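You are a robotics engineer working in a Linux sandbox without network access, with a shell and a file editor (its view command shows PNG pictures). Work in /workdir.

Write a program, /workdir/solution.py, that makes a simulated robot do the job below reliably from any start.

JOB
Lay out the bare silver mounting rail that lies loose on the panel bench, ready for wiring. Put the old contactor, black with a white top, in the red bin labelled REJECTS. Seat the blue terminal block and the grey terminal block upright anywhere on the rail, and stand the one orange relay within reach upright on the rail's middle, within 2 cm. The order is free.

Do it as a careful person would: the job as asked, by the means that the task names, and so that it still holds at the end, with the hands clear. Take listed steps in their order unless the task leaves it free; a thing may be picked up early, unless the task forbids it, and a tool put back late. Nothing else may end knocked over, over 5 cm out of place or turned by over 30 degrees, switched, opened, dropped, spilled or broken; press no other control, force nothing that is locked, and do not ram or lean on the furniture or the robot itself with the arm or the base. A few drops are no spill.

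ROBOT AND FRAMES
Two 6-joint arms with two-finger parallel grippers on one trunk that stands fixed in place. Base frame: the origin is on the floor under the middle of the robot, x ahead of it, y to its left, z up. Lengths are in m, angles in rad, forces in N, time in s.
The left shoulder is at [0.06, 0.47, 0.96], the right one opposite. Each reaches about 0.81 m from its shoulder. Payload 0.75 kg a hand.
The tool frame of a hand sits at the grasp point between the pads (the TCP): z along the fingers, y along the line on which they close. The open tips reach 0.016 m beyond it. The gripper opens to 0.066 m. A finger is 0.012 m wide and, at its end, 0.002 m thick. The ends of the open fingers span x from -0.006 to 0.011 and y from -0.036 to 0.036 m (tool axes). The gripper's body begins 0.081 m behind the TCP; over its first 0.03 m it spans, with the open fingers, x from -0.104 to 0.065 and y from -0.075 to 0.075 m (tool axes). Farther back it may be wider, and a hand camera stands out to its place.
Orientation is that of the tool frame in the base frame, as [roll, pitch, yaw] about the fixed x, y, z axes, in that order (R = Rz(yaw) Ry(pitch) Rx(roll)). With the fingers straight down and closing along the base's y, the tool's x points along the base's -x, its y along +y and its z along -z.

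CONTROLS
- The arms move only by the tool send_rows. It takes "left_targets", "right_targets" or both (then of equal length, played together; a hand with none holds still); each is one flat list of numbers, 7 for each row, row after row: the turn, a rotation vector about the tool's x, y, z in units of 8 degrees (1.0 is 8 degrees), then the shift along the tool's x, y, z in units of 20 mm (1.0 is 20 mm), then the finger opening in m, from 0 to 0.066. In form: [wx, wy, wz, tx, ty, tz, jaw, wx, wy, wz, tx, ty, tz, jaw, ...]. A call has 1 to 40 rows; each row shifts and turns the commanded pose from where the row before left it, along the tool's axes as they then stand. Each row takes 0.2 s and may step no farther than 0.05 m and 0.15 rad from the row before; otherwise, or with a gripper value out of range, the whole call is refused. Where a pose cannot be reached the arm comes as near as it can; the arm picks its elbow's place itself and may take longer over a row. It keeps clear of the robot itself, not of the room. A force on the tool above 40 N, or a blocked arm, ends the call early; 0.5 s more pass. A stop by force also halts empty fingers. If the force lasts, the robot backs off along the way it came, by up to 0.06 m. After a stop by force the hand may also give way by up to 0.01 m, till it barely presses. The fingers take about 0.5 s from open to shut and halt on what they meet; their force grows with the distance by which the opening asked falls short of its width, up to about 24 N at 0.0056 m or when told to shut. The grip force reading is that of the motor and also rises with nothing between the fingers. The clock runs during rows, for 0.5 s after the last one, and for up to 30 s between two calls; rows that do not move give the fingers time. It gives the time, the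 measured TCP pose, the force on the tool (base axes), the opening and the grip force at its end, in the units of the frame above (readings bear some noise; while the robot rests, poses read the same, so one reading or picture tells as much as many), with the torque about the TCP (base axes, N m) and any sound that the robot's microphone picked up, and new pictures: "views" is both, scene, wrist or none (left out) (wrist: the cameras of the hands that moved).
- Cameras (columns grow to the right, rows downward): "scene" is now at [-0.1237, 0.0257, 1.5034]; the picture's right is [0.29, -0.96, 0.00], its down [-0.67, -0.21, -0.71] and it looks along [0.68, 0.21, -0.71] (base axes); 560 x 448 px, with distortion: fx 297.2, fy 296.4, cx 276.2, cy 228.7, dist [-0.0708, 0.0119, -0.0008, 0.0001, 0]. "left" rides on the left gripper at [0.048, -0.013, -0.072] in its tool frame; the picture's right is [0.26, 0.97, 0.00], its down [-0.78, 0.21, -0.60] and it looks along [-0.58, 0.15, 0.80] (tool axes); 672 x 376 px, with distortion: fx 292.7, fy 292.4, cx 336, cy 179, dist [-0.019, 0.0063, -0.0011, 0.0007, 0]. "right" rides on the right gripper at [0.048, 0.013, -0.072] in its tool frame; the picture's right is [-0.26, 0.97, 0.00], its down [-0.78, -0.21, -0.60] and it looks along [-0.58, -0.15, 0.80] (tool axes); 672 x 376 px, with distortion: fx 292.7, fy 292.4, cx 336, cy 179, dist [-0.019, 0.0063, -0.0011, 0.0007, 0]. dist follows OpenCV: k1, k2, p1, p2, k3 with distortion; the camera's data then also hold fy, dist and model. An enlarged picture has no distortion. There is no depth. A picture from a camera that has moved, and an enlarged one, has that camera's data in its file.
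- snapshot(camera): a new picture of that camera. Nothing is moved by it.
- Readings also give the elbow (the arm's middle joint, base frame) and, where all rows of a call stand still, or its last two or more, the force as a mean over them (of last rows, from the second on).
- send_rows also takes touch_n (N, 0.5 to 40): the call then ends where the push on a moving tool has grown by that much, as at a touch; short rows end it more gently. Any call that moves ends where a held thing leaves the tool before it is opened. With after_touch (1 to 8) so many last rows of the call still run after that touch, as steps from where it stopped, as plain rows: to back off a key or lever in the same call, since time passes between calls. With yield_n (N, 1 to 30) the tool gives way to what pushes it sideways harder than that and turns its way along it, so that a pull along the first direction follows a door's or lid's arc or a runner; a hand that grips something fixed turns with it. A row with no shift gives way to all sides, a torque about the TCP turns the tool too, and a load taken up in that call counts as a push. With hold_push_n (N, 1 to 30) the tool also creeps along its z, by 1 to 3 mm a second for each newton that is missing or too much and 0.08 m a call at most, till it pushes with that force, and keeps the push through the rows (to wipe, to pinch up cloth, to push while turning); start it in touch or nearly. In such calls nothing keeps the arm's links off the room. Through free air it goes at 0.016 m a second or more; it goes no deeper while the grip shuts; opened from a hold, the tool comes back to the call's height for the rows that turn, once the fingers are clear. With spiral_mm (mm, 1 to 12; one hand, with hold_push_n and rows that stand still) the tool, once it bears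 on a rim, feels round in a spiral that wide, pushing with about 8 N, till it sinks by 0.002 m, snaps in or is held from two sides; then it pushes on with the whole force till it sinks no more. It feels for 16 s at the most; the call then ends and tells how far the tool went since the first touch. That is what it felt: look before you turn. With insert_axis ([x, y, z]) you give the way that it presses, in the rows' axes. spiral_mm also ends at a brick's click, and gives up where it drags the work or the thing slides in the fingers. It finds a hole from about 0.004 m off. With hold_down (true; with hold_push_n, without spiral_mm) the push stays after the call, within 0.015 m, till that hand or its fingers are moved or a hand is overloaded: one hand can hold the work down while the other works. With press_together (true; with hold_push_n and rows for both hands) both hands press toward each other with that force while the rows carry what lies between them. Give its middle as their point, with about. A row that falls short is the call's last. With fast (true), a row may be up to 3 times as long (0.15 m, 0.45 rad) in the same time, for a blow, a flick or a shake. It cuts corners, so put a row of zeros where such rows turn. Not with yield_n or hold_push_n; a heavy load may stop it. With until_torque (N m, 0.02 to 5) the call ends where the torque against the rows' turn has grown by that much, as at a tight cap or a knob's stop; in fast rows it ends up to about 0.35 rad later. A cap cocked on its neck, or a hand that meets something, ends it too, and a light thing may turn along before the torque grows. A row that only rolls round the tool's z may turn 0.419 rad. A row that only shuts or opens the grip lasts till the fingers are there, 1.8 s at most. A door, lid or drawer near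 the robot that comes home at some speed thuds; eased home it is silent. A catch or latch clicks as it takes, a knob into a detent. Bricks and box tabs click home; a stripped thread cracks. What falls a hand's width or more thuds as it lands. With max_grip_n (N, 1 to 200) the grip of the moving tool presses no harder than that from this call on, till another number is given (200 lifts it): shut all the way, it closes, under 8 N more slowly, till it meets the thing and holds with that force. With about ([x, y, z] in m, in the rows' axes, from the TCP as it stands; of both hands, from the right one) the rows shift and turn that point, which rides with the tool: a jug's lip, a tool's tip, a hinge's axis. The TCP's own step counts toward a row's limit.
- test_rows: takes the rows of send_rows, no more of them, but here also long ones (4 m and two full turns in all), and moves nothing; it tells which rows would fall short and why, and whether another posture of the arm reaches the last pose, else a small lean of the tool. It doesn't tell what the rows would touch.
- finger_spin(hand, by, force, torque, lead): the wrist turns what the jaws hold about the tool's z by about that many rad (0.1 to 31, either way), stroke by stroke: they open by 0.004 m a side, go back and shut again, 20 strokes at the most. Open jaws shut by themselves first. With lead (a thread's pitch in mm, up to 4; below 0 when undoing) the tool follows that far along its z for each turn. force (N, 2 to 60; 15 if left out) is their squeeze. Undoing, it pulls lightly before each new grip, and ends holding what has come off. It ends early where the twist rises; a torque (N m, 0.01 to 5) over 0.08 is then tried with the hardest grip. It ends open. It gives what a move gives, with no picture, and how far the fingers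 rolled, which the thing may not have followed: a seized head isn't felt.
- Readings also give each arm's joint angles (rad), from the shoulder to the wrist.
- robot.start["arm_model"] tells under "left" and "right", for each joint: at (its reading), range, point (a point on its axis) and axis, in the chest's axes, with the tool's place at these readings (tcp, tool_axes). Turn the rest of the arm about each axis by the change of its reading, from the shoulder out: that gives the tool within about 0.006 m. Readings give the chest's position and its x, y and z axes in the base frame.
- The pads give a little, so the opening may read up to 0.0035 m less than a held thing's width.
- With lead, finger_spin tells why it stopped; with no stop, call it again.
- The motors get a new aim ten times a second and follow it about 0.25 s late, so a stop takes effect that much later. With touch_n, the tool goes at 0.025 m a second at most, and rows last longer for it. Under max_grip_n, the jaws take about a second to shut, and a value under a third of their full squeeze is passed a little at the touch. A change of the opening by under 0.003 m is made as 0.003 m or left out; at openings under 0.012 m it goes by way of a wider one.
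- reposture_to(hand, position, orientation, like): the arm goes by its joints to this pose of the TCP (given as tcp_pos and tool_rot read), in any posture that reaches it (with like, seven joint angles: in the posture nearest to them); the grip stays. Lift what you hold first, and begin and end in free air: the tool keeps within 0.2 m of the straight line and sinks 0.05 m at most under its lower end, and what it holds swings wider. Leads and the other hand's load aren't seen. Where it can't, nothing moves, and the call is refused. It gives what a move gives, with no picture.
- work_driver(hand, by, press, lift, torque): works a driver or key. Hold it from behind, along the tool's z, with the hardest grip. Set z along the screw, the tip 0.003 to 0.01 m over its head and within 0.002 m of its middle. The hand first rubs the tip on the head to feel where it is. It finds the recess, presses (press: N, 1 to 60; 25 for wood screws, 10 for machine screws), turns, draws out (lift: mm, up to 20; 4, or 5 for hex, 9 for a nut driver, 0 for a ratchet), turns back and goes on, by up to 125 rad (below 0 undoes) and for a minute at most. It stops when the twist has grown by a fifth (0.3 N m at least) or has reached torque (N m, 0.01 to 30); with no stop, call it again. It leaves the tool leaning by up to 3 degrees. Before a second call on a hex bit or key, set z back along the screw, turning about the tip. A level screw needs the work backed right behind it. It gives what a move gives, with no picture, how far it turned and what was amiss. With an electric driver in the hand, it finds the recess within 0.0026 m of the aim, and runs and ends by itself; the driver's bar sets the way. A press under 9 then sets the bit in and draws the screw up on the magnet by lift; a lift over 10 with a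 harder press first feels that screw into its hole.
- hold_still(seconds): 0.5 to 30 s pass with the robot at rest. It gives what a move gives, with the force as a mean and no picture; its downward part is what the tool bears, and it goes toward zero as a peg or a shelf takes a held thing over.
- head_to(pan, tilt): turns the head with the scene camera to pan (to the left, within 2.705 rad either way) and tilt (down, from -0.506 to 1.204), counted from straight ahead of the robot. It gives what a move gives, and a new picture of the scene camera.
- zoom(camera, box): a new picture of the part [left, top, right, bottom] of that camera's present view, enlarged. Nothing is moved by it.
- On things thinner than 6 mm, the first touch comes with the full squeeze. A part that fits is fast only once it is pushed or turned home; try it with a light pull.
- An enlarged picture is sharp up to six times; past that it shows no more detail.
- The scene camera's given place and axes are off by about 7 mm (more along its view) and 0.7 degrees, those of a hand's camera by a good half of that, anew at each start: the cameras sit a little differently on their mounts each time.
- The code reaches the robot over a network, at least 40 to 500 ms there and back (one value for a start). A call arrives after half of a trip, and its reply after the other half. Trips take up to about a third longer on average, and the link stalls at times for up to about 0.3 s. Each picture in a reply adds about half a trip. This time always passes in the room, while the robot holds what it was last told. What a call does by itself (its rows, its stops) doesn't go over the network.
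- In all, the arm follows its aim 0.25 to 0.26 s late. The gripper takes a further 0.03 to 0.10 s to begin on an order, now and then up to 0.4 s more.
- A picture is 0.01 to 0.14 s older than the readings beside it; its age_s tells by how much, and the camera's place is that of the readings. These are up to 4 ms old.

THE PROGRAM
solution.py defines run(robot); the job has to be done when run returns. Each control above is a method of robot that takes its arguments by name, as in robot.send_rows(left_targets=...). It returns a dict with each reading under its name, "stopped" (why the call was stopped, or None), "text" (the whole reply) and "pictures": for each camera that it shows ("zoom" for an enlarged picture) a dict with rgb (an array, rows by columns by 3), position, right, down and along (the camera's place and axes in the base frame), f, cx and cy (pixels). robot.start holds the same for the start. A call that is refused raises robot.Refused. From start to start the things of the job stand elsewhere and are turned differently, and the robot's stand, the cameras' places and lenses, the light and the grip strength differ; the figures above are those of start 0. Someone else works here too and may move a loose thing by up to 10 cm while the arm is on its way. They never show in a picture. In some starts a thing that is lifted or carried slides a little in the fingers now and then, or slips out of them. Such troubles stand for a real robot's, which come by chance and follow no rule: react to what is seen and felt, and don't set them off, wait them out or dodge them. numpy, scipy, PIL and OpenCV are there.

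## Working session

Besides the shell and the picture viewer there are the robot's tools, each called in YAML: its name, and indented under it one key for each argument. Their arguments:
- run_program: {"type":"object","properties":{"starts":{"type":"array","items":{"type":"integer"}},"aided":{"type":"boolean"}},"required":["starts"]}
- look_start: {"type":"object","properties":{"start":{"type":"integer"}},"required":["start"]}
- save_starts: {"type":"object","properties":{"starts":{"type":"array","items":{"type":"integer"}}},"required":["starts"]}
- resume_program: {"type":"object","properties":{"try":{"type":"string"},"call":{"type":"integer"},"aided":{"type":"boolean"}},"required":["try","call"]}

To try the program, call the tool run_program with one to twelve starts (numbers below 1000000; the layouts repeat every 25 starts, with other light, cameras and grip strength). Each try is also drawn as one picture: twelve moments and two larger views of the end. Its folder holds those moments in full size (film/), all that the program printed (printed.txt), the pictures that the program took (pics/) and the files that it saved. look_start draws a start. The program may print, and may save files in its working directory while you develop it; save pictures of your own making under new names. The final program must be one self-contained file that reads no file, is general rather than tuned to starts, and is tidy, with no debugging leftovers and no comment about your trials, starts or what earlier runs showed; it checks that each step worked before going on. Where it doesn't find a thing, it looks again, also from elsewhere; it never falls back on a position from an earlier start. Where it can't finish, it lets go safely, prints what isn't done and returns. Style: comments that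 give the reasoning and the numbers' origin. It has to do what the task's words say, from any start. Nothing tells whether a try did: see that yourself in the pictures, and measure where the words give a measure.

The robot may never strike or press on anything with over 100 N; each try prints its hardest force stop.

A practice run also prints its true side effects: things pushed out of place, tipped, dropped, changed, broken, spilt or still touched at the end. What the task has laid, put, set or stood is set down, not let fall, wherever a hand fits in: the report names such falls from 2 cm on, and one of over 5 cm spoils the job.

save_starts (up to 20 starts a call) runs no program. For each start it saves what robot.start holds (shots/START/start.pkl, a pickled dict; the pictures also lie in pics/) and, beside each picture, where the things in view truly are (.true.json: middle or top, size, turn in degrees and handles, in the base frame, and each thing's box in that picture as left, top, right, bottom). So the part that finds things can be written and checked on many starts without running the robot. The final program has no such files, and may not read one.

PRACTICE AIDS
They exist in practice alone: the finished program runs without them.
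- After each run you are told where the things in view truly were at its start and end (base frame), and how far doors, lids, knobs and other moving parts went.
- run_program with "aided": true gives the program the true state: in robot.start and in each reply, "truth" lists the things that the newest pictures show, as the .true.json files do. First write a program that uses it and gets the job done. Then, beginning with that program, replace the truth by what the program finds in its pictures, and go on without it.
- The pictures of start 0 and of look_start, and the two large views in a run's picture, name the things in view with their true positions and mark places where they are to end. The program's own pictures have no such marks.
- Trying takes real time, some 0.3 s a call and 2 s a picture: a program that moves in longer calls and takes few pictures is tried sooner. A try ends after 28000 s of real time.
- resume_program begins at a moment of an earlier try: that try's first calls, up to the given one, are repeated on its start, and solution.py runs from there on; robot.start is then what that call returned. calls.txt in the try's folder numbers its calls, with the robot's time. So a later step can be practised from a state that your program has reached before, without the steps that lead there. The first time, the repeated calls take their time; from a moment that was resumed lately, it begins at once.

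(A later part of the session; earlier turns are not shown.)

```bash
cd /workdir; cat runs/025_start235/dev.txt | sed 's/: the force on the tool passed.*//' | cut -c1-200 | grep -v "^    go" | head -220
```

```text
    ANCHOR [-0.2  0.2  0.1] 
    ANCHOR [-0.1  0.1  0.2] 
calib left [-0.8 -0.7 -1.7]
calib right [ 3.2  0.8 -4. ]
survey1 bin 1.00 748,300,-0 y135 l0 | blue 1.00 507,206,-0 y98 l0 | cont 0.99 499,-138,-0 y28 l0 | rela 1.00 524,-232,-0 y6 l0 | rail 1.00 403,-14,-0 y165 l0 | grey 1.00 608,105,-0 y100 l0  7s
MOVE contactor left cost 31.8 w44 gc0 skew 0 tilt 60 reach 0.579 -> bin [722.4 297.5]
  look2 contactor far FAIL dp [-18.8  -5.5  -8.2] dr [ 3.9 -4.2 -5.9] cont0.79/135 rela0.94/33 fing0.89/111
  look3 None far UNSEEN dp [-13.    3.6  -7.1] dr [ 2.2 -2.  -1.7] rela0.34/67 fing0.89/111
  look4 contactor far  dp [-19.8  -4.6  -7.2] dr [ 4.1 -4.2 -6.2] rela0.92/36 cont0.83/168 fing0.88/111
  look5 contactor   dp [ 3.9  2.7 -1.5] dr [ 0.6 -0.2  0.8] rela0.85/33 cont0.87/138 fing0.89/111
  look6 contactor   dp [-0.6 -0.3 -1.3] dr [ 0.1 -0.1  0.1] rela0.95/40 cont0.80/152 fing0.90/111
  look7 contactor   dp [ 0.6  0.2 -1.7] dr [ 0.7 -0.6  0.2] rela0.74/23 cont0.87/201 fing0.82/100
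  look8 contactor   dp [-0.6 -0.4 -0.6] dr [-0.1  0.  -0.1] rela0.61/28 cont0.88/213 fing0.91/92
  fingers 0 -> 44.8
    ANCHOR [-0.6 -0.1  1.4] stopped in row 19 (left hand)
    ANCHOR [-0.8  0.3 -0.2] stopped in row 15 (left hand)
    ANCHOR [-0.2  0.2  5.2] stopped in row 13 (left hand)
    ANCHOR [-0.6  0.4  2.1] stopped in row 15 (left hand)
    ANCHOR [-1.1  0.9 10.4] stopped in row 11 (left hand)
    ANCHOR [-0.5  0.   1.3] stopped in row 16 (left hand)
    ANCHOR [-0.4  0.3  2.3] stopped in row 17 (left hand)
    ANCHOR [  0.9  -0.5 -11.8] stopped in row 10 (left hand): the arm was blocked; the commanded pose is now the measured one
    ANCHOR [ -0.6   0.8 -11.7] stopped in row 12 (left hand): the arm was blocked; the commanded pose is now the measured one
    ANCHOR [-0.2  2.7 -7.4] stopped in row 10 (left hand): the arm was blocked; the commanded pose is now the measured one
    ANCHOR [ 0.2  1.7 -7.4] stopped in row 8 (left hand): the arm was blocked; the commanded pose is now the measured one
    ANCHOR [ -1.1   0.7 -19.3] stopped in row 22 (left hand): the arm was blocked; the commanded pose is now the measured one
    ANCHOR [0.2 0.1 2.9] stopped in row 20 (left hand)
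    ANCHOR [ -0.7   1.7 -15.3] stopped in row 11 (left hand): the arm was blocked; the commanded pose is now the measured one
    ANCHOR [-0.3  1.8  2.8] stopped in row 11 (left hand): the arm was blocked; the commanded pose is now the measured one
    ANCHOR [ 2.3 -1.  11.2] stopped in row 7 (left hand): the arm was blocked; the commanded pose is now the measured one
    ANCHOR [  0.    1.1 -11.7] stopped in row 10 (left hand): the arm was blocked; the commanded pose is now the measured one
    ANCHOR [ -0.4   0.9 -11.5] stopped in row 14 (left hand): the arm was blocked; the commanded pose is now the measured one
    ANCHOR [ -0.2   1.8 -11.9] stopped in row 13 (left hand): the arm was blocked; the commanded pose is now the measured one
    ANCHOR [ 0.3  1.7 -9.7] stopped in row 9 (left hand): the arm was blocked; the commanded pose is now the measured one
    ANCHOR [ -0.5   0.5 -11.3] stopped in row 15 (left hand): the arm was blocked; the commanded pose is now the measured one
    ANCHOR [-0.3  0.6  0.7] stopped in row 9 (left hand): the arm was blocked; the commanded pose is now the measured one
    ANCHOR [ 0.6 -0.5 -6.3] stopped in row 13 (left hand): the arm was blocked; the commanded pose is now the measured one
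    ANCHOR [  0.7   0.1 -15.1] stopped in row 12 (left hand): the arm was blocked; the commanded pose is now the measured one
    ANCHOR [ 0.1  0.2 15.8] stopped in row 15 (left hand)
    ANCHOR [  0.5   0.7 -22.1] stopped in row 12 (left hand)
    ANCHOR [-0.4  0.3 -6.1] stopped in row 11 (left hand): the arm was blocked; the commanded pose is now the measured one
    ANCHOR [0.2 0.1 8.2] stopped in row 17 (left hand): the arm was blocked; the commanded pose is now the measured one
    ANCHOR [ 1.  -0.2  2.9] stopped in row 9 (left hand)
    ANCHOR [-1.   1.5 -5.9] stopped in row 11 (left hand): the arm was blocked; the commanded pose is now the measured one
    ANCHOR [ 0.4  0.8 -5.7] stopped in row 13 (left hand): the arm was blocked; the commanded pose is now the measured one
    ANCHOR [ 0.6 -0.2  9.7] stopped in row 8 (left hand)
    ANCHOR [ 1.4 -1.  -0.5] stopped in row 13 (left hand): the arm was blocked; the commanded pose is now the measured one
    ANCHOR [ 2.5 -1.4 37.8] stopped in row 14 (left hand): the arm was blocked; the commanded pose is now the measured one
    ANCHOR [-0.8  1.7  6.2] stopped in row 8 (left hand): the arm was blocked; the commanded pose is now the measured one
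    ANCHOR [  0.5   1.5 -17. ] stopped in row 8 (left hand): the arm was blocked; the commanded pose is now the measured one
    ANCHOR [  0.2   0.7 -28.4] stopped in row 15 (left hand): the arm was blocked; the commanded pose is now the measured one
    ANCHOR [  0.    0.8 -13.5] stopped in row 16 (left hand)
    ANCHOR [ 0.4 -0.4 15. ] stopped in row 14 (left hand)
    ANCHOR [-0.4  0.5 13.7] stopped in row 11 (left hand): the arm was blocked; the commanded pose is now the measured one
    ANCHOR [ 0.7 -0.8  5.2] stopped in row 7 (left hand)
    ANCHOR [ 1.   0.1 11.7] stopped in row 9 (left hand): the arm was blocked; the commanded pose is now the measured one
    ANCHOR [  0.7   0.2 -13.2] stopped in row 17 (left hand)
    ANCHOR [-1.   1.3 -6.1] stopped in row 10 (left hand): the arm was blocked; the commanded pose is now the measured one
    ANCHOR [ 1.  -0.5  8.5] stopped in row 8 (left hand): the arm was blocked; the commanded pose is now the measured one
    ANCHOR [ 0.4  0.1 -2.3] stopped in row 14 (left hand)
    ANCHOR [ 0.4  1.3 -5. ] stopped in row 11 (left hand): the arm was blocked; the commanded pose is now the measured one
    ANCHOR [ 0.9 -0.5 -0.1] stopped in row 19 (left hand)
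    ANCHOR [-0.6  1.4 -7.9] stopped in row 12 (left hand): the arm was blocked; the commanded pose is now the measured one
    ANCHOR [ -1.    1.4 -11.1] stopped in row 15 (left hand): the arm was blocked; the commanded pose is now the measured one
    ANCHOR [  0.7   0.1 -12.2] stopped in row 11 (left hand): the arm was blocked; the commanded pose is now the measured one
    ANCHOR [ 0.   0.  -0.9] stopped in row 14 (left hand): the arm was blocked; the commanded pose is now the measured one
    ANCHOR [  0.9  -0.5 -12.5] stopped in row 13 (left hand): the arm was blocked; the commanded pose is now the measured one
    ANCHOR [ -0.4   1.2 -11.6] stopped in row 16 (left hand): the arm was blocked; the commanded pose is now the measured one
    ANCHOR [ 0.4 -0.2 15.4] stopped in row 35 (left hand)
    ANCHOR [ 0.1  0.3 10.1] stopped in row 12 (left hand)
    ANCHOR [0.1 0.3 4.1] stopped in row 31 (left hand)
    ANCHOR [ 1.5 -1.2 -2.4] stopped in row 23 (left hand)
    ANCHOR [-0.1 -0.3  0.7] stopped in row 22 (left hand)
    ANCHOR [ 0.9 -0.5 -1.8] stopped in row 11 (left hand)
    ANCHOR [ 1.4 -1.3 -1.8] stopped in row 7 (left hand)
 SET cost 45.4 None [568. 224.]
    ANCHOR [-0.9 -0.7  0.6] stopped in row 18 (left hand)
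    ANCHOR [-0.3 -0.3  1.7] stopped in row 15 (left hand)
    ANCHOR [-1.3  0.8 10.4] stopped in row 12 (left hand)
    ANCHOR [-0.8  0.7  6.5] stopped in row 15 (left hand)
    ANCHOR [-1.3  1.4 14.5] stopped in row 23 (left hand)
    ANCHOR [-0.7  0.5  3.3] stopped in row 4 (left hand)
    ANCHOR [-2.   1.8 14.7] stopped in row 4 (left hand)
    ANCHOR [-2.1  2.1 13.9] stopped in row 29 (left hand)
    ANCHOR [ 0.  -0.2  1.6] stopped in row 24 (left hand)
    ANCHOR [-2.1  1.9 11.6] stopped in row 28 (left hand)
    ANCHOR [-2.3  1.4 10.3] stopped in row 12 (left hand)
    ANCHOR [-1.9  1.9  9.4] stopped in row 27 (left hand)
    ANCHOR [ 0.9 -0.7 -1.5] stopped in row 30 (left hand)
 TROUBLE(set) the left arm was stopped
  look9 None   dp [2.  0.3 0.7] dr [-0.1  0.   0. ] rela0.97/34 fing0.75/45 held0.91/184 dgrip [-0.6 -0.1  0.2] [ 0.1 -0.5  0. ] low 1.0 lean 49.0
  look10 None   dp [-0.3 -0.3  0.3] dr [-0.   0.1 -0. ] rela1.00/36 fing0.84/44 held0.89/184 dgrip [ 0.2 -0.1 -0.1] [ 0.1  0.2 -0. ] low 0.8 lean 49.7
  fingers 66 -> 65.9
survey11 bin 1.00 748,300,-0 y135 l0 | blue 1.00 507,206,-0 y98 l0 | rela 1.00 524,-232,0 y5 l0 | rail 1.00 357,43,-0 y14 l0 | grey 1.00 608,105,-0 y100 l0 | cont 0.55 504,-121,0 y-133 l90  11s
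MOVE contactor left cost 27.3 w44 gc2 skew 0 tilt 45 reach 0.552 -> bin [747.8 300.4]
  look12 contactor far FAIL dp [ 5.2 -1.8 11.2] dr [1.1 2.6 1.4] rela0.78/41 grey0.81/52 cont0.40/110 fing0.98/111
  look13 None far  dp [7.5 3.5 3.6] dr [0.2 0.8 0.2] rela0.92/39 grey0.98/43 fing0.99/111
  look14 contactor far FAIL dp [-2.2 -3.8  2.9] dr [0.8 1.4 0.8] rela0.88/41 grey0.88/52 cont0.38/110 fing0.97/111
 TROUBLE(take) the contactor is not where it was
survey15 bin 1.00 748,300,-0 y135 l0 | blue 1.00 507,206,-0 y98 l0 | rela 1.00 524,-232,0 y5 l0 | rail 1.00 357,43,-0 y14 l0 | grey 1.00 608,105,0 y100 l0 MISSING 21s
AROUND ['contactor']
  look16 None far  dp [0.1 1.5 0.8] dr [-2.1  1.6  0.2] blue1.00/24 rail0.93/81 grey0.98/49 fing0.96/111
  look17 None far  dp [ 4.4  3.9 -0.8] dr [-0.5  0.2 -0.3] bin1.00/35 blue1.00/34 rail0.94/84 grey0.96/28 fing0.93/111
  look18 None far  dp [-2.3 -2.2 -0.6] dr [ 1.1 -0.1  0.4] bin1.00/79 fing0.99/111
  look19 None far  dp [ 6.5 12.3  4.6] dr [ 0.3 -1.3  2.2] rela1.00/41 fing1.00/106
  look20 None far  dp [-8.7 -0.9 -4.8] dr [-1.2 -1.8  2.4] bin0.99/91 rela1.00/53 rail0.75/50 grey1.00/25 fing1.00/106
  look21 None far  dp [-1.5  2.6 -2.8] dr [-0.9  0.1  0. ] rela1.00/40 rail0.87/71 fing0.91/106
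 still ['contactor']
MOVE relay right cost 3.5 w35 gc0 skew 0 tilt 30 reach 0.445 -> rail [356.3  42.5]
  look22 relay far  dp [-9.3  5.4 10.2] dr [-0.6 -0.1  1.7] rela1.00/88 fing0.99/102
  look23 relay   dp [ 0.2  1.2 -1.2] dr [ 0.1 -0.3  0. ] rela0.98/138 fing1.00/102
  look24 relay   dp [-0.2  0.2 -0.1] dr [-0.2  0.2 -0. ] rela0.95/153 fing1.00/102
  look25 relay   dp [-0.8  0.2 -0.2] dr [0.  0.1 0. ] rela0.96/194 fing1.00/102
  fingers 0 -> 35.2
 SET cost 2.7 rail [356.3  42.5]
  look26 rail far  dp [  6.2 -13.2   2.5] dr [2.2 0.2 0.2] bin1.00/36 rail0.92/165 grey1.00/16 fing1.00/52 held0.90/193 dgrip [-0.4  0.   0.1] [-0.  -1.1  0.1] low 50.0 lean 2.8
  look27 rail   dp [-1.3  7.9 -1.3] dr [-0.3  0.7 -0.3] rail0.81/169 fing0.96/54 held0.92/193 dgrip [ 0.9 -0.2 -0.1] [0.3 2.5 0.1] low 23.0 lean 3.2
  look28 rail   dp [ 2.7 -2.6 -3.3] dr [-0.   0.4  0.3] rail0.77/190 fing1.00/53 held0.93/194 dgrip [-0.1  0.  -0.2] [-0.1 -0.3  0. ] low 16.7 lean 0.9
  look29 rail   dp [ 2.4  4.1 -1.3] dr [-0.1  0.2 -0.1] rail0.81/179 fing1.00/53 held0.93/194 dgrip [-0.1  0.1 -0.1] [-0.1 -0.4 -0.1] low 19.6 lean 0.7
  look30 rail   dp [ 1.9 -0.4 -0.7] dr [0.1 0.5 0.5] rail0.77/196 fing0.98/55 held0.92/193 dgrip [ 0.2 -0.   0.1] [ 0.   0.6 -0. ] low 16.3 lean 1.1
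  look31 rail   dp [ 1.   0.6 -0.1] dr [0.1 0.4 0.2] rail0.81/192 fing1.00/53 held0.93/194 dgrip [-0.2 -0.  -0. ] [ 0.  -0.6  0.1] low 16.4 lean 0.9
  look32 rail   dp [-2.7 -5.   2.3] dr [0.7 0.  0.3] rail0.78/197 fing1.00/54 held0.88/193 dgrip [ 0.4  0.1 -0.2] [-0.1  1.  -0.1] low 16.9 lean 0.6
  look33 rail   dp [ 0.4  0.2 -0.6] dr [ 0.1 -0.1 -0. ] bin0.00/18 rail0.82/191 fing1.00/54 held0.92/194 dgrip [-0.5  0.1  0.1] [-0.2 -1.2 -0. ] low 15.4 lean 2.6
 TROUBLE(set) the relay does not go down
 SET cost 3.1 rail [357.7  47.1]
  look34 rail far  dp [-5.3 -1.4  7.8] dr [-0.  -2.  -0.2] bin1.00/34 rail0.92/168 fing0.99/55 held0.94/193 dgrip [ 0.2 -0.2 -0.3] [0.3 0.3 0.1] low 47.7 lean 2.8
  look35 rail   dp [-3.4  0.9  0.8] dr [ 0.1  0.  -0.1] bin0.95/21 blue0.00/15 rail0.90/160 fing0.99/55 held0.90/194 dgrip [ 0.2 -0.  -0.3] [ 0.   0.4 -0. ] low 31.7 lean 0.4
  look36 rail   dp [ 5.4  2.5 -6.9] dr [-0.4  0.3 -0.4] rail0.79/184 fing1.00/54 held0.91/194 dgrip [-0.1  0.1 -0.2] [-0.2 -0.4 -0. ] low 18.5 lean 0.5
  look37 rail   dp [ 0.7  1.1 -0.5] dr [ 0.1 -0.   0. ] rail0.82/186 fing1.00/54 held0.90/194 dgrip [-0.1  0.   0. ] [-0.  -0.1  0. ] low 17.5 lean 0.7
  look38 rail   dp [ 0.3 -0.  -0.2] dr [ 0.4 -0.   0.1] rail0.80/191 fing1.00/54 held0.93/194 dgrip [ 0.1 -0.   0. ] [0.  0.3 0. ] low 17.3 lean 0.7
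  look39 rail   dp [ 0.7  0.4 -1. ] dr [ 0.3 -0.   0. ] rail0.82/190 fing1.00/55 held0.92/194 dgrip [ 0.   0.  -0.1] [-0.1  0.1  0.1] low 16.3 lean 1.2
  look40 rail   dp [-1.9 -0.3 -0.8] dr [ 0.8 -0.9 -0.1] bin0.92/24 rail0.73/194 fing1.00/55 held0.91/194 dgrip [-0.1 -0.   0.1] [-0.  -0.2 -0. ] low 14.9 lean 2.6
 TROUBLE(set) the relay does not go down
 SET cost 4.2 rail [359.5  50.8]
  look41 rail far  dp [ 0.3 -2.9  8.2] dr [-0.9  0.8 -0. ] bin1.00/38 rail0.89/145 grey0.80/15 fing1.00/58 held0.91/188 dgrip [ 1.8 -0.4  4.4] [ 0.7 -0.8 -0.1] low 53.7 lean 0.6
  look42 rail   dp [-4.4  1.1 -0.9] dr [ 0.  -0.  -0.3] rail0.90/166 fing1.00/57 held0.91/192 dgrip [ 0.4 -0.1 -0.2] [ 0.2  1.  -0. ] low 26.1 lean 1.5
  look43 rail   dp [-0.8 -3.  -0.1] dr [-0.1 -0.1 -0.2] bin1.00/24 rail0.82/173 fing1.00/57 held0.90/192 dgrip [ 0.   0.1 -0.1] [-0.2  0.1  0.1] low 23.6 lean 1.3
  look44 rail   dp [-1.2 -0.9 -0.3] dr [-0.1 -0.2 -0.1] bin1.00/26 rail0.87/165 fing1.00/57 held0.91/192 dgrip [-0.3  0.1 -0.1] [-0.1 -0.6  0.1] low 23.1 lean 1.9
  look45 rail   dp [-1.2 -1.7  1.1] dr [ 0.   0.  -0.1] bin1.00/16 rail0.79/170 fing1.00/58 held0.90/201 dgrip [ 0.2  0.3 -0.3] [-0.5  0.8  0.2] low 24.5 lean 0.5
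  look46 rail   dp [-2.5 -2.2  0.2] dr [-0.1 -0.1  0. ] bin1.00/34 rail0.80/167 fing1.00/59 held0.84/193 dgrip [ 0.7  0.6 -1.4] [-1.1  2.2  0.9] low 24.1 lean 0.7
    ANCHOR [ 0.5 -0.4  0.2] stopped in row 3 (right hand)
 TROUBLE(set) the right arm was stopped
 SET cost 4.2 rail [359.6  53.7]
  look47 rail far  dp [15.7 14.8 -7.7] dr [-2.1  1.8  2.1] rail0.85/170 fing0.98/58 held0.89/195 dgrip [ 1.8 -0.4 -1.4] [ 0.8  4.4 -0.3] low 16.7 lean 8.2
  look48 rail   dp [-0.6 -0.7  0.4] dr [ 0.2 -0.2 -0.3] bin0.00/49 blue0.00/19 rail0.85/168 fing0.97/61 held0.95/198 dgrip [ 2.6 -0.9  6. ] [ 1.4 -1.6 -1.1] low 17.6 lean 1.7
  look49 rail   dp [ 0.2 -0.9  0.1] dr [ 0.3  0.4 -0.5] bin0.00/27 rail0.85/169 fing0.97/62 held0.90/200 dgrip [-0.3  0.1  0. ] [-0.2 -0.6  0. ] low 17.6 lean 1.4
  look50 rail   dp [-2.  -2.5  1.1] dr [ 0.3  0.6 -0.1] bin0.00/36 blue0.55/19 rail0.84/166 fing0.98/62 held0.90/189 dgrip [ 0.4  0.2 -0.4] [-0.4  1.1  0.3] low 18.6 lean 0.8
  look51 rail   dp [-2.9  0.4 -3.2] dr [ 0.2  1.4 -0.9] bin0.00/36 blue0.36/19 rail0.73/158 fing0.98/61 held0.88/195 dgrip [ 2.5  0.6 -3.1] [-0.6  6.1  0.8] low 13.6 lean 4.5
 TROUBLE(set) the relay does not go down
 SET cost 2.8 rail [361.3  60. ]
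  look52 rail far  dp [15.5  5.7 11.7] dr [-5.2  0.6  2. ] bin0.94/65 blue0.32/25 rail0.82/109 fing0.99/70 held0.91/171 dgrip [ 1.3 -0.1  3. ] [ 0.1 -1.3 -0. ] low 51.4 lean 4.5
  look53 rail   dp [-4.6 -2.2 -0.9] dr [ 0.4 -0.2  0.1] bin0.94/63 blue0.29/28 rail0.76/120 fing0.99/69 held0.91/171 dgrip [ 0.1 -0.  -0.1] [-0.   0.2 -0.1] low 27.7 lean 0.2
  look54 rail   dp [-2.5 -0.7  0. ] dr [-0.4 -0.1 -0.6] bin0.93/71 blue0.26/31 rail0.74/99 fing0.96/69 held0.93/169 dgrip [ 1.8  0.3 -2. ] [-0.3  3.3  0.4] low 26.2 lean 2.6
  look55 rail   dp [-6.1 -7.5  0.5] dr [-0.2  1.1 -0.4] bin0.93/71 blue0.19/33 rail0.76/110 fing0.97/64 held0.94/174 dgrip [ 1.9  0.6 -4.8] [-0.4  7.3  1.1] low 26.4 lean 5.7
    ANCHOR [0.8 0.2 0.1] stopped in row 7 (right hand)
    ANCHOR [ 2.2 -0.8  0.2] stopped in row 4 (right hand)
    ANCHOR [ 2.2 -0.7 -0.4] stopped in row 6 (right hand)
  look56 rail  FAIL dp [-2.5  0.3 -0.4] dr [ 0.  -0.5  0.3] bin0.70/75 blue0.40/41 rail0.12/175 fing0.96/58 held0.90/206 dgrip [ -0.7   0.1 -22.2] [-0.8 30.3 -0.3] low 21.6 lean 30.7
 TROUBLE(set) the rail is not where it was
  look57 None  UNSEEN dp [-0.1  0.5  0. ] dr [0.1 0.  0.1] fing1.00/43 held0.80/201 dgrip [ -8.8  -0.7 -26.7] [-0.8 42.9 -0.8] low 13.6 lean 90.4
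  look58 None  UNSEEN dp [ 0.1  0.  -0.1] dr [ 0.1 -0.1  0.1] fing1.00/41 held0.82/198 dgrip [-2.1  0.2 -1.6] [ 1.   4.1 -0.9] low 12.4 lean 91.9
  look59 None  UNSEEN dp [-0.   0.1  0. ] dr [ 0.1 -0.  -0.1] fing1.00/40 held0.79/197 dgrip [-0.3  0.1 -0.1] [ 0.5  0.3 -0.3] low 12.2 lean 92.2
    ANCHOR [ 0.7 -4.4 -0.2] stopped in row 1 (right hand)
  fingers 59 -> 57.0
survey60 bin 1.00 748,300,-0 y135 l0 | blue 1.00 507,206,0 y97 l0 | rail 0.99 362,40,-0 y10 l0 | grey 1.00 608,105,0 y98 l0 | rela 1.00 495,-213,-0 y96 l90 MISSING 6s
AROUND ['contactor']
  look61 None far  dp [-0.3  0.   2.9] dr [-0.9  0.  -0.2] blue1.00/22 rail0.90/78 grey1.00/48 fing0.97/111
  look62 None far  dp [ 2.8  2.6 -2.2] dr [-0.2  0.1 -0. ] bin1.00/33 blue1.00/34 rail0.96/82 grey1.00/28 fing0.93/111
  look63 None far  dp [-2.  -2.1 -0.7] dr [ 1.  -0.   0.4] bin0.99/79 fing0.98/111
  look64 None far  dp [19.9 11.3  4.7] dr [ 2.  -3.  -0.3] rela1.00/38 fing0.99/102
  look65 None far  dp [ -7.6  -2.7 -22.8] dr [ 2.2 -4.9 -2.1] bin1.00/63 rail0.80/49 rela0.88/60 fing1.00/102
  look66 None far  dp [3.3 3.6 6.7] dr [-1.9  2.6  0.7] rail0.84/67 rela0.76/80 fing0.99/102
 still ['contactor']
MOVE relay right cost 89.9 w35 gc0 skew 0 tilt -0 reach 0.528 -> None [361.3 -38.5]
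  look67 relay far  dp [-13.1   0.6  -7.4] dr [-1.2  0.5 -0.2] rail0.00/15 rela0.98/112 fing1.00/102
  look68 relay   dp [-1.5 -0.8  1.1] dr [0.  0.2 0.1] rela0.94/133 fing1.00/102
  look69 relay   dp [-1.5 -0.6 -0.5] dr [-0.1  0.2  0. ] rela0.95/153 fing1.00/102
  look70 relay   dp [-2.7 -0.2 -1.2] dr [ 0.4 -0.2 -0. ] rela0.86/196 fing1.00/95
  fingers 0 -> 35.2
 SET cost 90.6 None [361.3 -38.5]
  look71 None far  dp [4.3 4.5 6.1] dr [ 2.5 -2.6  0.1] blue1.00/27 rail0.88/38 fing0.99/52 held0.89/198 dgrip [ 0.   0.  -0.1] [-0.2 -0.1  0. ] low 57.3 lean 93.6
  look72 None   dp [-0.5 -0.5 -2.4] dr [-0.2  0.   0.1] rail1.00/101 fing1.00/53 held0.88/198 dgrip [0. 0. 0.] [-0.1  0.  -0. ] low 19.9 lean 89.5
  look73 None   dp [-0.2 -0.5 -0.7] dr [ 0. -0.  0.] rail1.00/106 fing1.00/53 held0.89/198 dgrip [-0.  0.  0.] [-0.  0. -0.] low 10.3 lean 89.4
  look74 None   dp [-0.5  0.  -0.4] dr [ 0.2 -0.1  0.1] rail1.00/111 fing1.00/53 held0.92/198 dgrip [-0.4  0.1  1.5] [-0.   3.9 -0. ] low 4.1 lean 86.9
  look75 None   dp [0.2 0.6 0.2] dr [ 0.2 -0.2 -0.1] rail1.00/104 fing1.00/52 held0.93/210 dgrip [-0.2  0.1  0.6] [-0.   1.3 -0. ] low 6.3 lean 90.3
  fingers 59 -> 59.2
survey76 bin 1.00 748,300,-0 y135 l0 | blue 1.00 507,206,0 y97 l0 | rail 0.99 362,40,-0 y10 l0 | grey 1.00 608,105,0 y98 l0 | rela 1.00 367,-30,-0 y-20 l90 MISSING 5s
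AROUND ['contactor']
  look77 None far  dp [ 0.4 -0.5  1.8] dr [-0.7  0.1 -0.3] blue1.00/23 rail0.93/76 grey1.00/48 rela0.72/46 fing0.91/111
  look78 None far  dp [ 2.6  2.  -0.9] dr [-0.2 -0.  -0.1] bin0.99/34 blue1.00/34 rail0.97/80 grey1.00/28 fing0.93/111
  look79 None far  dp [-2.8 -3.  -0.8] dr [ 1.  -0.2  0.5] bin1.00/80 fing0.98/111
  look80 None far UNSEEN dp [0.3 0.4 0.2] dr [ 0.1 -0.1  0.1] fing1.00/102
  look81 None far  dp [ 5.2 -3.7 -6. ] dr [ 1.2 -0.1 -1.6] bin0.95/66 rail0.50/57 rela1.00/64 fing1.00/102
  look82 None far  dp [-0.1  0.2  1.8] dr [-0.4  0.6 -0.6] rail0.88/69 rela0.86/49 fing0.99/102
 still ['contactor']
MOVE relay right cost 7.1 w35 gc0 skew 0 tilt -37 reach 0.395 -> rail [361.   39.9]
  look83 relay far  dp [-3.   1.   1.2] dr [0.2 0.3 0.5] rail0.47/75 rela0.81/96 fing0.96/102
  look84 relay   dp [-3.8  0.7 -1.9] dr [ 0.1 -0.2  0.2] rail0.66/64 rela0.76/141 fing0.98/102
  look85 relay   dp [-0.8  1.4 -2.2] dr [ 1.3 -0.3  0.1] rail0.74/78 rela0.75/161 fing1.00/102
  look86 relay   dp [-0.6  0.8  1.3] dr [ 0.9 -0.1  0.1] rail0.91/94 rela0.62/208 fing1.00/102
  look87 relay   dp [0.8 0.9 0.3] dr [0.7 0.1 0.1] rail0.90/101 rela0.62/205 fing1.00/102
  fingers 0 -> 35.9
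 SET cost 4.2 rail [358.6  42.1]
    ANCHOR [-0.2 -0.1  0.4] stopped in row 24 (right hand): the held thing left the tool; the commanded pose is now the measured one
  fingers 24 -> 24.1
survey88 bin 1.00 748,300,-0 y135 l0 | blue 1.00 507,206,0 y97 l0 | rail 0.99 362,40,-0 y10 l0 | grey 1.00 608,105,0 y99 l0 | rela 1.00 367,-41,0 y7 l90 MISSING 6s
AROUND ['contactor']
  look89 None far  dp [-0.3 -0.3  1.9] dr [-1.  -0.1 -0.2] blue1.00/20 rail0.92/78 grey1.00/48 rela0.80/44 fing0.92/111
  look90 None far  dp [ 2.5  2.9 -0.4] dr [-0.3  0.  -0. ] bin1.00/31 blue1.00/35 rail0.97/81 grey1.00/28 fing0.93/111
  look91 None far  dp [-2.6 -2.5 -0.7] dr [ 1.1 -0.1  0.4] bin1.00/79 fing0.99/111
  look92 None far UNSEEN dp [0.3 0.3 0.1] dr [0. 0. 0.] fing0.97/93
  look93 None far  dp [  4.4 -10.9  -4.1] dr [-1.2 -0.3 -0.5] rail0.65/49 rela0.97/65 fing1.00/93
  look94 None far  dp [-0.5  5.   0.4] dr [-1.1  1.1 -0.8] rail0.84/45 rela0.87/42 fing0.98/93
 still ['contactor']
MOVE relay right cost 6.9 w35 gc0 skew 0 tilt -37 reach 0.435 -> rail [361.   40.3]
  look95 relay far FAIL dp [-2.  -2.8 -3.8] dr [-0.1  0.  -0.5] rela0.66/104 fing0.98/102
  look96 None far UNSEEN dp [-0.1 -0.1 -0.5] dr [-0.   0.1 -0. ] fing0.99/102
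  look97 relay far  dp [-2.8 -3.1 -3.6] dr [ 0.2 -0.6 -0.5] rela0.70/105 fing0.99/102
  look98 relay   dp [-4.1  2.5 -1.5] dr [0.2 0.  0.1] rela0.65/146 fing1.00/102
  look99 relay   dp [-0.6  2.1 -0.1] dr [ 0.5 -0.2 -0.1] rela0.88/157 fing1.00/102
```

```bash
cd /workdir; cat src/5_plan.py
```

```text
# ---------------------------------------------------------------- planning
# A cost of about 1 is a slight drawback; inf rules a choice out.

PAD_X = 0.003            # the pads' middle, along the tool's x
FINGER_ROOM = 0.024      # the fingers open this much wider than the thing
HOPELESS = 60            # stands in for inf where a later move may yet open a way
BY_WAY_COST = 14         # for setting a thing down on the way and taking it anew
MAX_LEAN = 66 * DEG      # of the fingers, from straight down; the camera's clearance often allows less

# tool: its pose in the thing's frame. skew: how far the closing fingers are to turn the thing first.
Grasp = namedtuple("Grasp", "tool width cost skew", defaults=(0, 0))

# Where a part can be gripped: the axis along which the fingers close, the point between them, the
# width there, and a cost. A block's ends leave only 5 mm of room a side; its top and shoulders
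# give a little more reach. The contactor hangs best from high up, unless it lies on its side.
BLOCK_GRIPS = [(1, (0, 0, 0.025), 0.016, 0), (0, (0, 0, 0.016), 0.056, 5), (1, (0, 0, 0.034), 0.016, 2),
               (1, (0.015, 0, 0.029), 0.016, 4), (1, (-0.015, 0, 0.029), 0.016, 4)]
GRIPS = {
    "blue block": BLOCK_GRIPS, "grey block": BLOCK_GRIPS,
    "relay": [(axis, (0, 0, height), 0.035, cost) for axis in (0, 1) for height, cost in ((0.03, 0), (0.04, 2))],
    "contactor": [(0, (0, 0, 0.058), 0.044, 0), (1, (0, 0, 0.066), 0.041, 1), (0, (0, 0, 0.038), 0.044, 1)],
}


@lru_cache(maxsize=None)
def grasps_for(name):
    """Each grip from all round its axis, and with the pads' middle or (costlier) their very tips."""
    grasps = []
    for axis, point, width, cost in GRIPS[name]:
        # Only something thin turns readily between closing fingers.
        skews = (0, 15, -15, 30, -30) if width < 0.02 and point[0] == 0 else (0,)
        for heading in np.array([0, np.pi]) + (np.pi / 2 if axis == 0 else 0):
            for tilt in np.arange(-180, 180, 7.5) * DEG:
                for depth, extra in ((0.006, 0), (0.010, 2), (0.014, 8)):
                    tool = pose_of(point, tool_axes(heading, tilt)) @ pose_of((-PAD_X, 0, -depth))
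                    grasps += [Grasp(tool, width, cost + extra + abs(skew) / 4, skew * DEG) for skew in skews]
    return grasps


def tool_at(pose, grasp):
    """The tool's pose for taking a thing that stands at pose."""
    return pose_of(pose[:3, 3], turn(grasp.skew * UP) @ pose[:3, :3]) @ grasp.tool


def opening_for(grasp):
    return min(grasp.width + FINGER_ROOM + 0.03 * abs(grasp.skew), OPEN)


def crowding(gap, least, ample):
    return np.where(gap < least, np.inf, 8 * ramp(gap, ample, least) ** 2)


def station_costs(hand, name, poses, grasps, obstacles, taking=False):
    """The cost of having the thing in each grasp (columns) at each of its poses (rows)."""
    if taking:
        tools = np.array([tool_at(pose, grasp) for pose in poses for grasp in grasps])
    else:
        tools = (poses[:, None] @ np.array([grasp.tool for grasp in grasps])).reshape(-1, 4, 4)
    station, which = np.divmod(np.arange(len(tools)), len(grasps))
    costs = np.full(len(tools), np.inf)
    live = np.flatnonzero((lean_of(tools @ pose_of(axes=FINGERS_DOWN)) < MAX_LEAN) & (np.abs(tools[:, 2, 1]) < 0.35))
    if not len(live):
        return costs.reshape(len(poses), -1)
    tools = tools[live]
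    # The arm must also reach the pose from which it comes down: into the bin, from over its wall.
    levels = carry(poses, SHAPES[name].corners)[..., 2].min(1)
    above = backed(tools, 0.015)
    above[:, 2, 3] += np.where(np.abs(levels - BENCH_Z - BIN_FLOOR) < 0.001, 0.075, 0.02)[station[live]]
    reach = np.maximum(norm(hand.wrist_of(tools), axis=1), norm(hand.wrist_of(above), axis=1))
    roll, bend, spin = np.abs(hand.wrist_angles(tools))
    high = tools.copy()
    high[:, 2, 3] = HIGH
    awkward = (bend < 0.35) | (roll > 1.6) | (spin > 2.7) | ~hand.wrist_allows(hand.within_reach(high))
    middles = carry(poses, SHAPES[name].middle[None])[station[live], 0]
    strain = 18 if name in SAG else 9          # a load adds to the stretched arm's friction
    cost = (np.where(reach > FULL_REACH, np.inf, strain * ramp(reach, 0.53, FULL_REACH) ** 2)
            + np.where(awkward, np.inf, 0.5 * spin)
            + 3 * (lean_of(tools @ pose_of(axes=FINGERS_DOWN)) / MAX_LEAN) ** 2
            + 60 * norm((middles - carry(tools, [(PAD_X, 0, 0.006)])[:, 0])[:, :2], axis=1))    # it would swing
    openings = np.array([opening_for(grasp) for grasp in grasps])[which[live]]
    for opening in np.unique(openings):
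        chosen = np.flatnonzero((openings == opening) & np.isfinite(cost))
        for part in np.array_split(chosen, len(chosen) // 1000 + 1) if len(chosen) else ():
            fingers, body = np.min([hand_gaps(backed(tools[part], back), opening, obstacles)
                                    for back in (0, 0.02, 0.04)], axis=0)
            cost[part] += crowding(fingers, 0.003, 0.018) + crowding(body, 0.002, 0.03)
    costs[live] = cost
    return costs.reshape(len(poses), -1)


def room_costs(name, poses, obstacles, least, ample):
    """The cost of how near the thing itself comes to others at each pose."""
    points = carry(poses, SHAPES[name].frame)
    return crowding(obstacles.gap(points, above=points[..., 2].min() + 0.003).min(1), least, ample)


def goals_for(name, bench, axes, obstacles):
    """The poses in which the job wants a thing (now lying with these axes), and their costs."""
    if name == "contactor":
        rests = [(UPRIGHT, 0)] + ([(axes, 4)] if axes[2, 2] < 0.5 else [])
        choices = [
            (resting(name, turn(yaw * UP) @ rest, x, y, BIN_FLOOR), cost)
            for rest, cost in rests for yaw in np.arange(0, 360, 15) * DEG
            for x in np.linspace(-0.032, 0.032, 5) for y in np.linspace(-0.04, 0.04, 5)]
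    elif name == "relay":
        choices = [(pose_of(RAIL_TOP * UP, turn(quarter * np.pi / 2 * UP)), 0) for quarter in range(4)]
    else:
        # Blocks stand across the rail, as they are wired, between the relay's place and an end.
        choices = [
            (pose_of((side * along, 0, RAIL_TOP), turn(facing * np.pi / 2 * UP)), cost)
            for along, cost in ((0.05, 4), (0.06, 1), (0.07, 0), (0.078, 1.5))
            for side in (1, -1) for facing in (1, -1)]
    poses = bench.poses[BASES[name]] @ np.array([pose for pose, _ in choices])
    costs = np.array([cost for _, cost in choices]) + room_costs(name, poses, obstacles, 0.008, 0.025)
    return poses[np.isfinite(costs)], costs[np.isfinite(costs)]


def spots_for(name, bench, axes, obstacles):
    """Poses on free mat, well in from the bench's edge, and their costs. An upended thing is laid flat."""
    free = (distance_to(~bench.top) > 0.05) & IN_REACH & (obstacles.gap(GRID) > 0.045)
    rests = [(UPRIGHT, 0)] + ([(rest.axes, 10) for rest in RESTS[name][1:-1]] if axes[2, 2] < 0.5 else [])
    choices = [(resting(name, turn(yaw * UP) @ rest, x, y), cost) for x, y, _ in GRID[::12, ::12][free[::12, ::12]]
               for rest, cost in rests for yaw in np.arange(0, 360, 20) * DEG]
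    if not choices:
        return np.zeros((0, 4, 4)), np.zeros(0)
    poses = np.array([pose for pose, _ in choices])
    costs = np.array([cost for _, cost in choices]) + room_costs(name, poses, obstacles, 0.02, 0.05)
    return poses[np.isfinite(costs)], costs[np.isfinite(costs)]


Move = namedtuple("Move", "cost hand grasp goal base")     # base: the bin or rail, None for a spot


class Planner:
    """Chooses how to move one thing from where it is: straight to a goal, or to a spot on the way."""

    def __init__(self, name, pose, bench, hands):
        self.name, self.pose, self.bench, self.hands = name, pose, bench, hands
        self.obstacles = bench.obstacles(without=name)
        self.grasps = grasps_for(name)
        self.plain = [grasp for grasp in self.grasps if grasp.cost <= 7 and not grasp.skew]    # enough from a spot
        self.goals = goals_for(name, bench, levelled(pose), self.obstacles)

    def costs(self, hand, poses, grasps, taking=False):
        return station_costs(hand, self.name, poses, grasps, self.obstacles, taking)

    def best_of(self, starts, poses, pose_costs, base=None):
        """The cheapest move to one of the poses; starts lists (hand, grasps, their costs so far)."""
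        best = Move(np.inf, None, None, None, None)
        ways = 4 * norm((poses - self.pose)[:, :2, 3], axis=1)
        for hand, grasps, so_far in starts:
            if len(grasps) and len(poses):
                total = self.costs(hand, poses, grasps) + so_far + (pose_costs + ways)[:, None]
                row, column = np.unravel_index(total.argmin(), total.shape)
                if total[row, column] < best.cost:
                    best = Move(total[row, column], hand, grasps[column], poses[row], base)
        return best

    def onward_costs(self, spots):
        """For each spot, the cost of the best move from there to a goal."""
        goals, goal_costs = self.goals
        if not len(goals):
            return np.full(len(spots), HOPELESS)
        # With no such move, a spot nearer to the goal is still some gain.
        onward = HOPELESS + 40 * norm(spots[:, :2, 3] - goals[:, :2, 3].mean(0), axis=1)
        for hand in self.hands:
            ends = (self.costs(hand, goals, self.plain) + goal_costs[:, None]).min(0)
            ends += [grasp.cost for grasp in self.plain]
            good = [k for k in np.argsort(ends)[:12] if np.isfinite(ends[k])]
            if good:
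                from_spots = self.costs(hand, spots, [self.plain[k] for k in good])
                onward = np.minimum(onward, (from_spots + ends[good]).min(1))
        return onward

    def choose(self, starts):
        direct = self.best_of(starts, *self.goals, BASES[self.name])
        if direct.cost < BY_WAY_COST + 8:
            return direct
        spots, costs = spots_for(self.name, self.bench, levelled(self.pose), self.obstacles)
        if not len(spots):
            return direct
        by_way = self.best_of(starts, spots, costs + BY_WAY_COST + self.onward_costs(spots))
        return by_way if by_way.cost < direct.cost else direct

    def takes(self, failed=()):
        """For each hand, its best grasps and their costs; tool poses like those that failed cost more."""
        starts = []
        for hand in self.hands:
            costs = self.costs(hand, self.pose[None], self.grasps, taking=True)[0]
            for k in np.flatnonzero(np.isfinite(costs)):
                costs[k] += self.grasps[k].cost + 3 * sum(
                    angle_between(tool_at(self.pose, self.grasps[k]), tool) < 25 * DEG for tool in failed)
            good = [k for k in np.argsort(costs)[:60] if np.isfinite(costs[k])]
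            starts.append((hand, [self.grasps[k] for k in good], costs[good]))
        return starts

    def from_bench(self, failed=()):
        """The best move with any hand and grasp."""
        return self.choose(self.takes(failed))

    def in_hand(self, hand):
        """The best move for a thing as the hand now holds it."""
        return self.choose([(hand, [Grasp(inv(hand.grip), hand.width)], 0)])

    def estimate(self):
        """A quick guess, with no search for spots, of the whole cost and of where the thing ends."""
        starts = self.takes()
        direct = self.best_of(starts, *self.goals)
        if direct.cost < BY_WAY_COST + 8:
            return direct.cost, direct.goal
        last = self.best_of([(hand, self.plain, [grasp.cost for grasp in self.plain]) for hand in self.hands], *self.goals)
        if not last.hand:
            return 2 * HOPELESS, self.pose
        by_way = min(costs.min(initial=HOPELESS) for _, _, costs in starts) + BY_WAY_COST + 4 + last.cost
        return (direct.cost, direct.goal) if direct.cost < by_way else (by_way, last.goal)


def best_order(names, bench, hands):
    """The order that costs least in all: a thing may be in another's way both before and after its move."""
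    best = {frozenset(): (0, [], bench.poses)}          # for each set of things done: cost, order and map
    for _ in names:
        before, best = best, {}
        for done, (so_far, order, poses) in before.items():
            imagined = copy(bench)
            imagined.poses = poses
            for name in [name for name in names if name not in done]:
                cost, goal = Planner(name, poses[name], imagined, hands).estimate()
                # Of orders that cost about the same, one that comes earlier is kept.
                if so_far + cost + 0.5 < best.get(done | {name}, [np.inf])[0]:
                    best[done | {name}] = so_far + cost, order + [name], {**poses, name: goal}
    return best[frozenset(names)][1]
```

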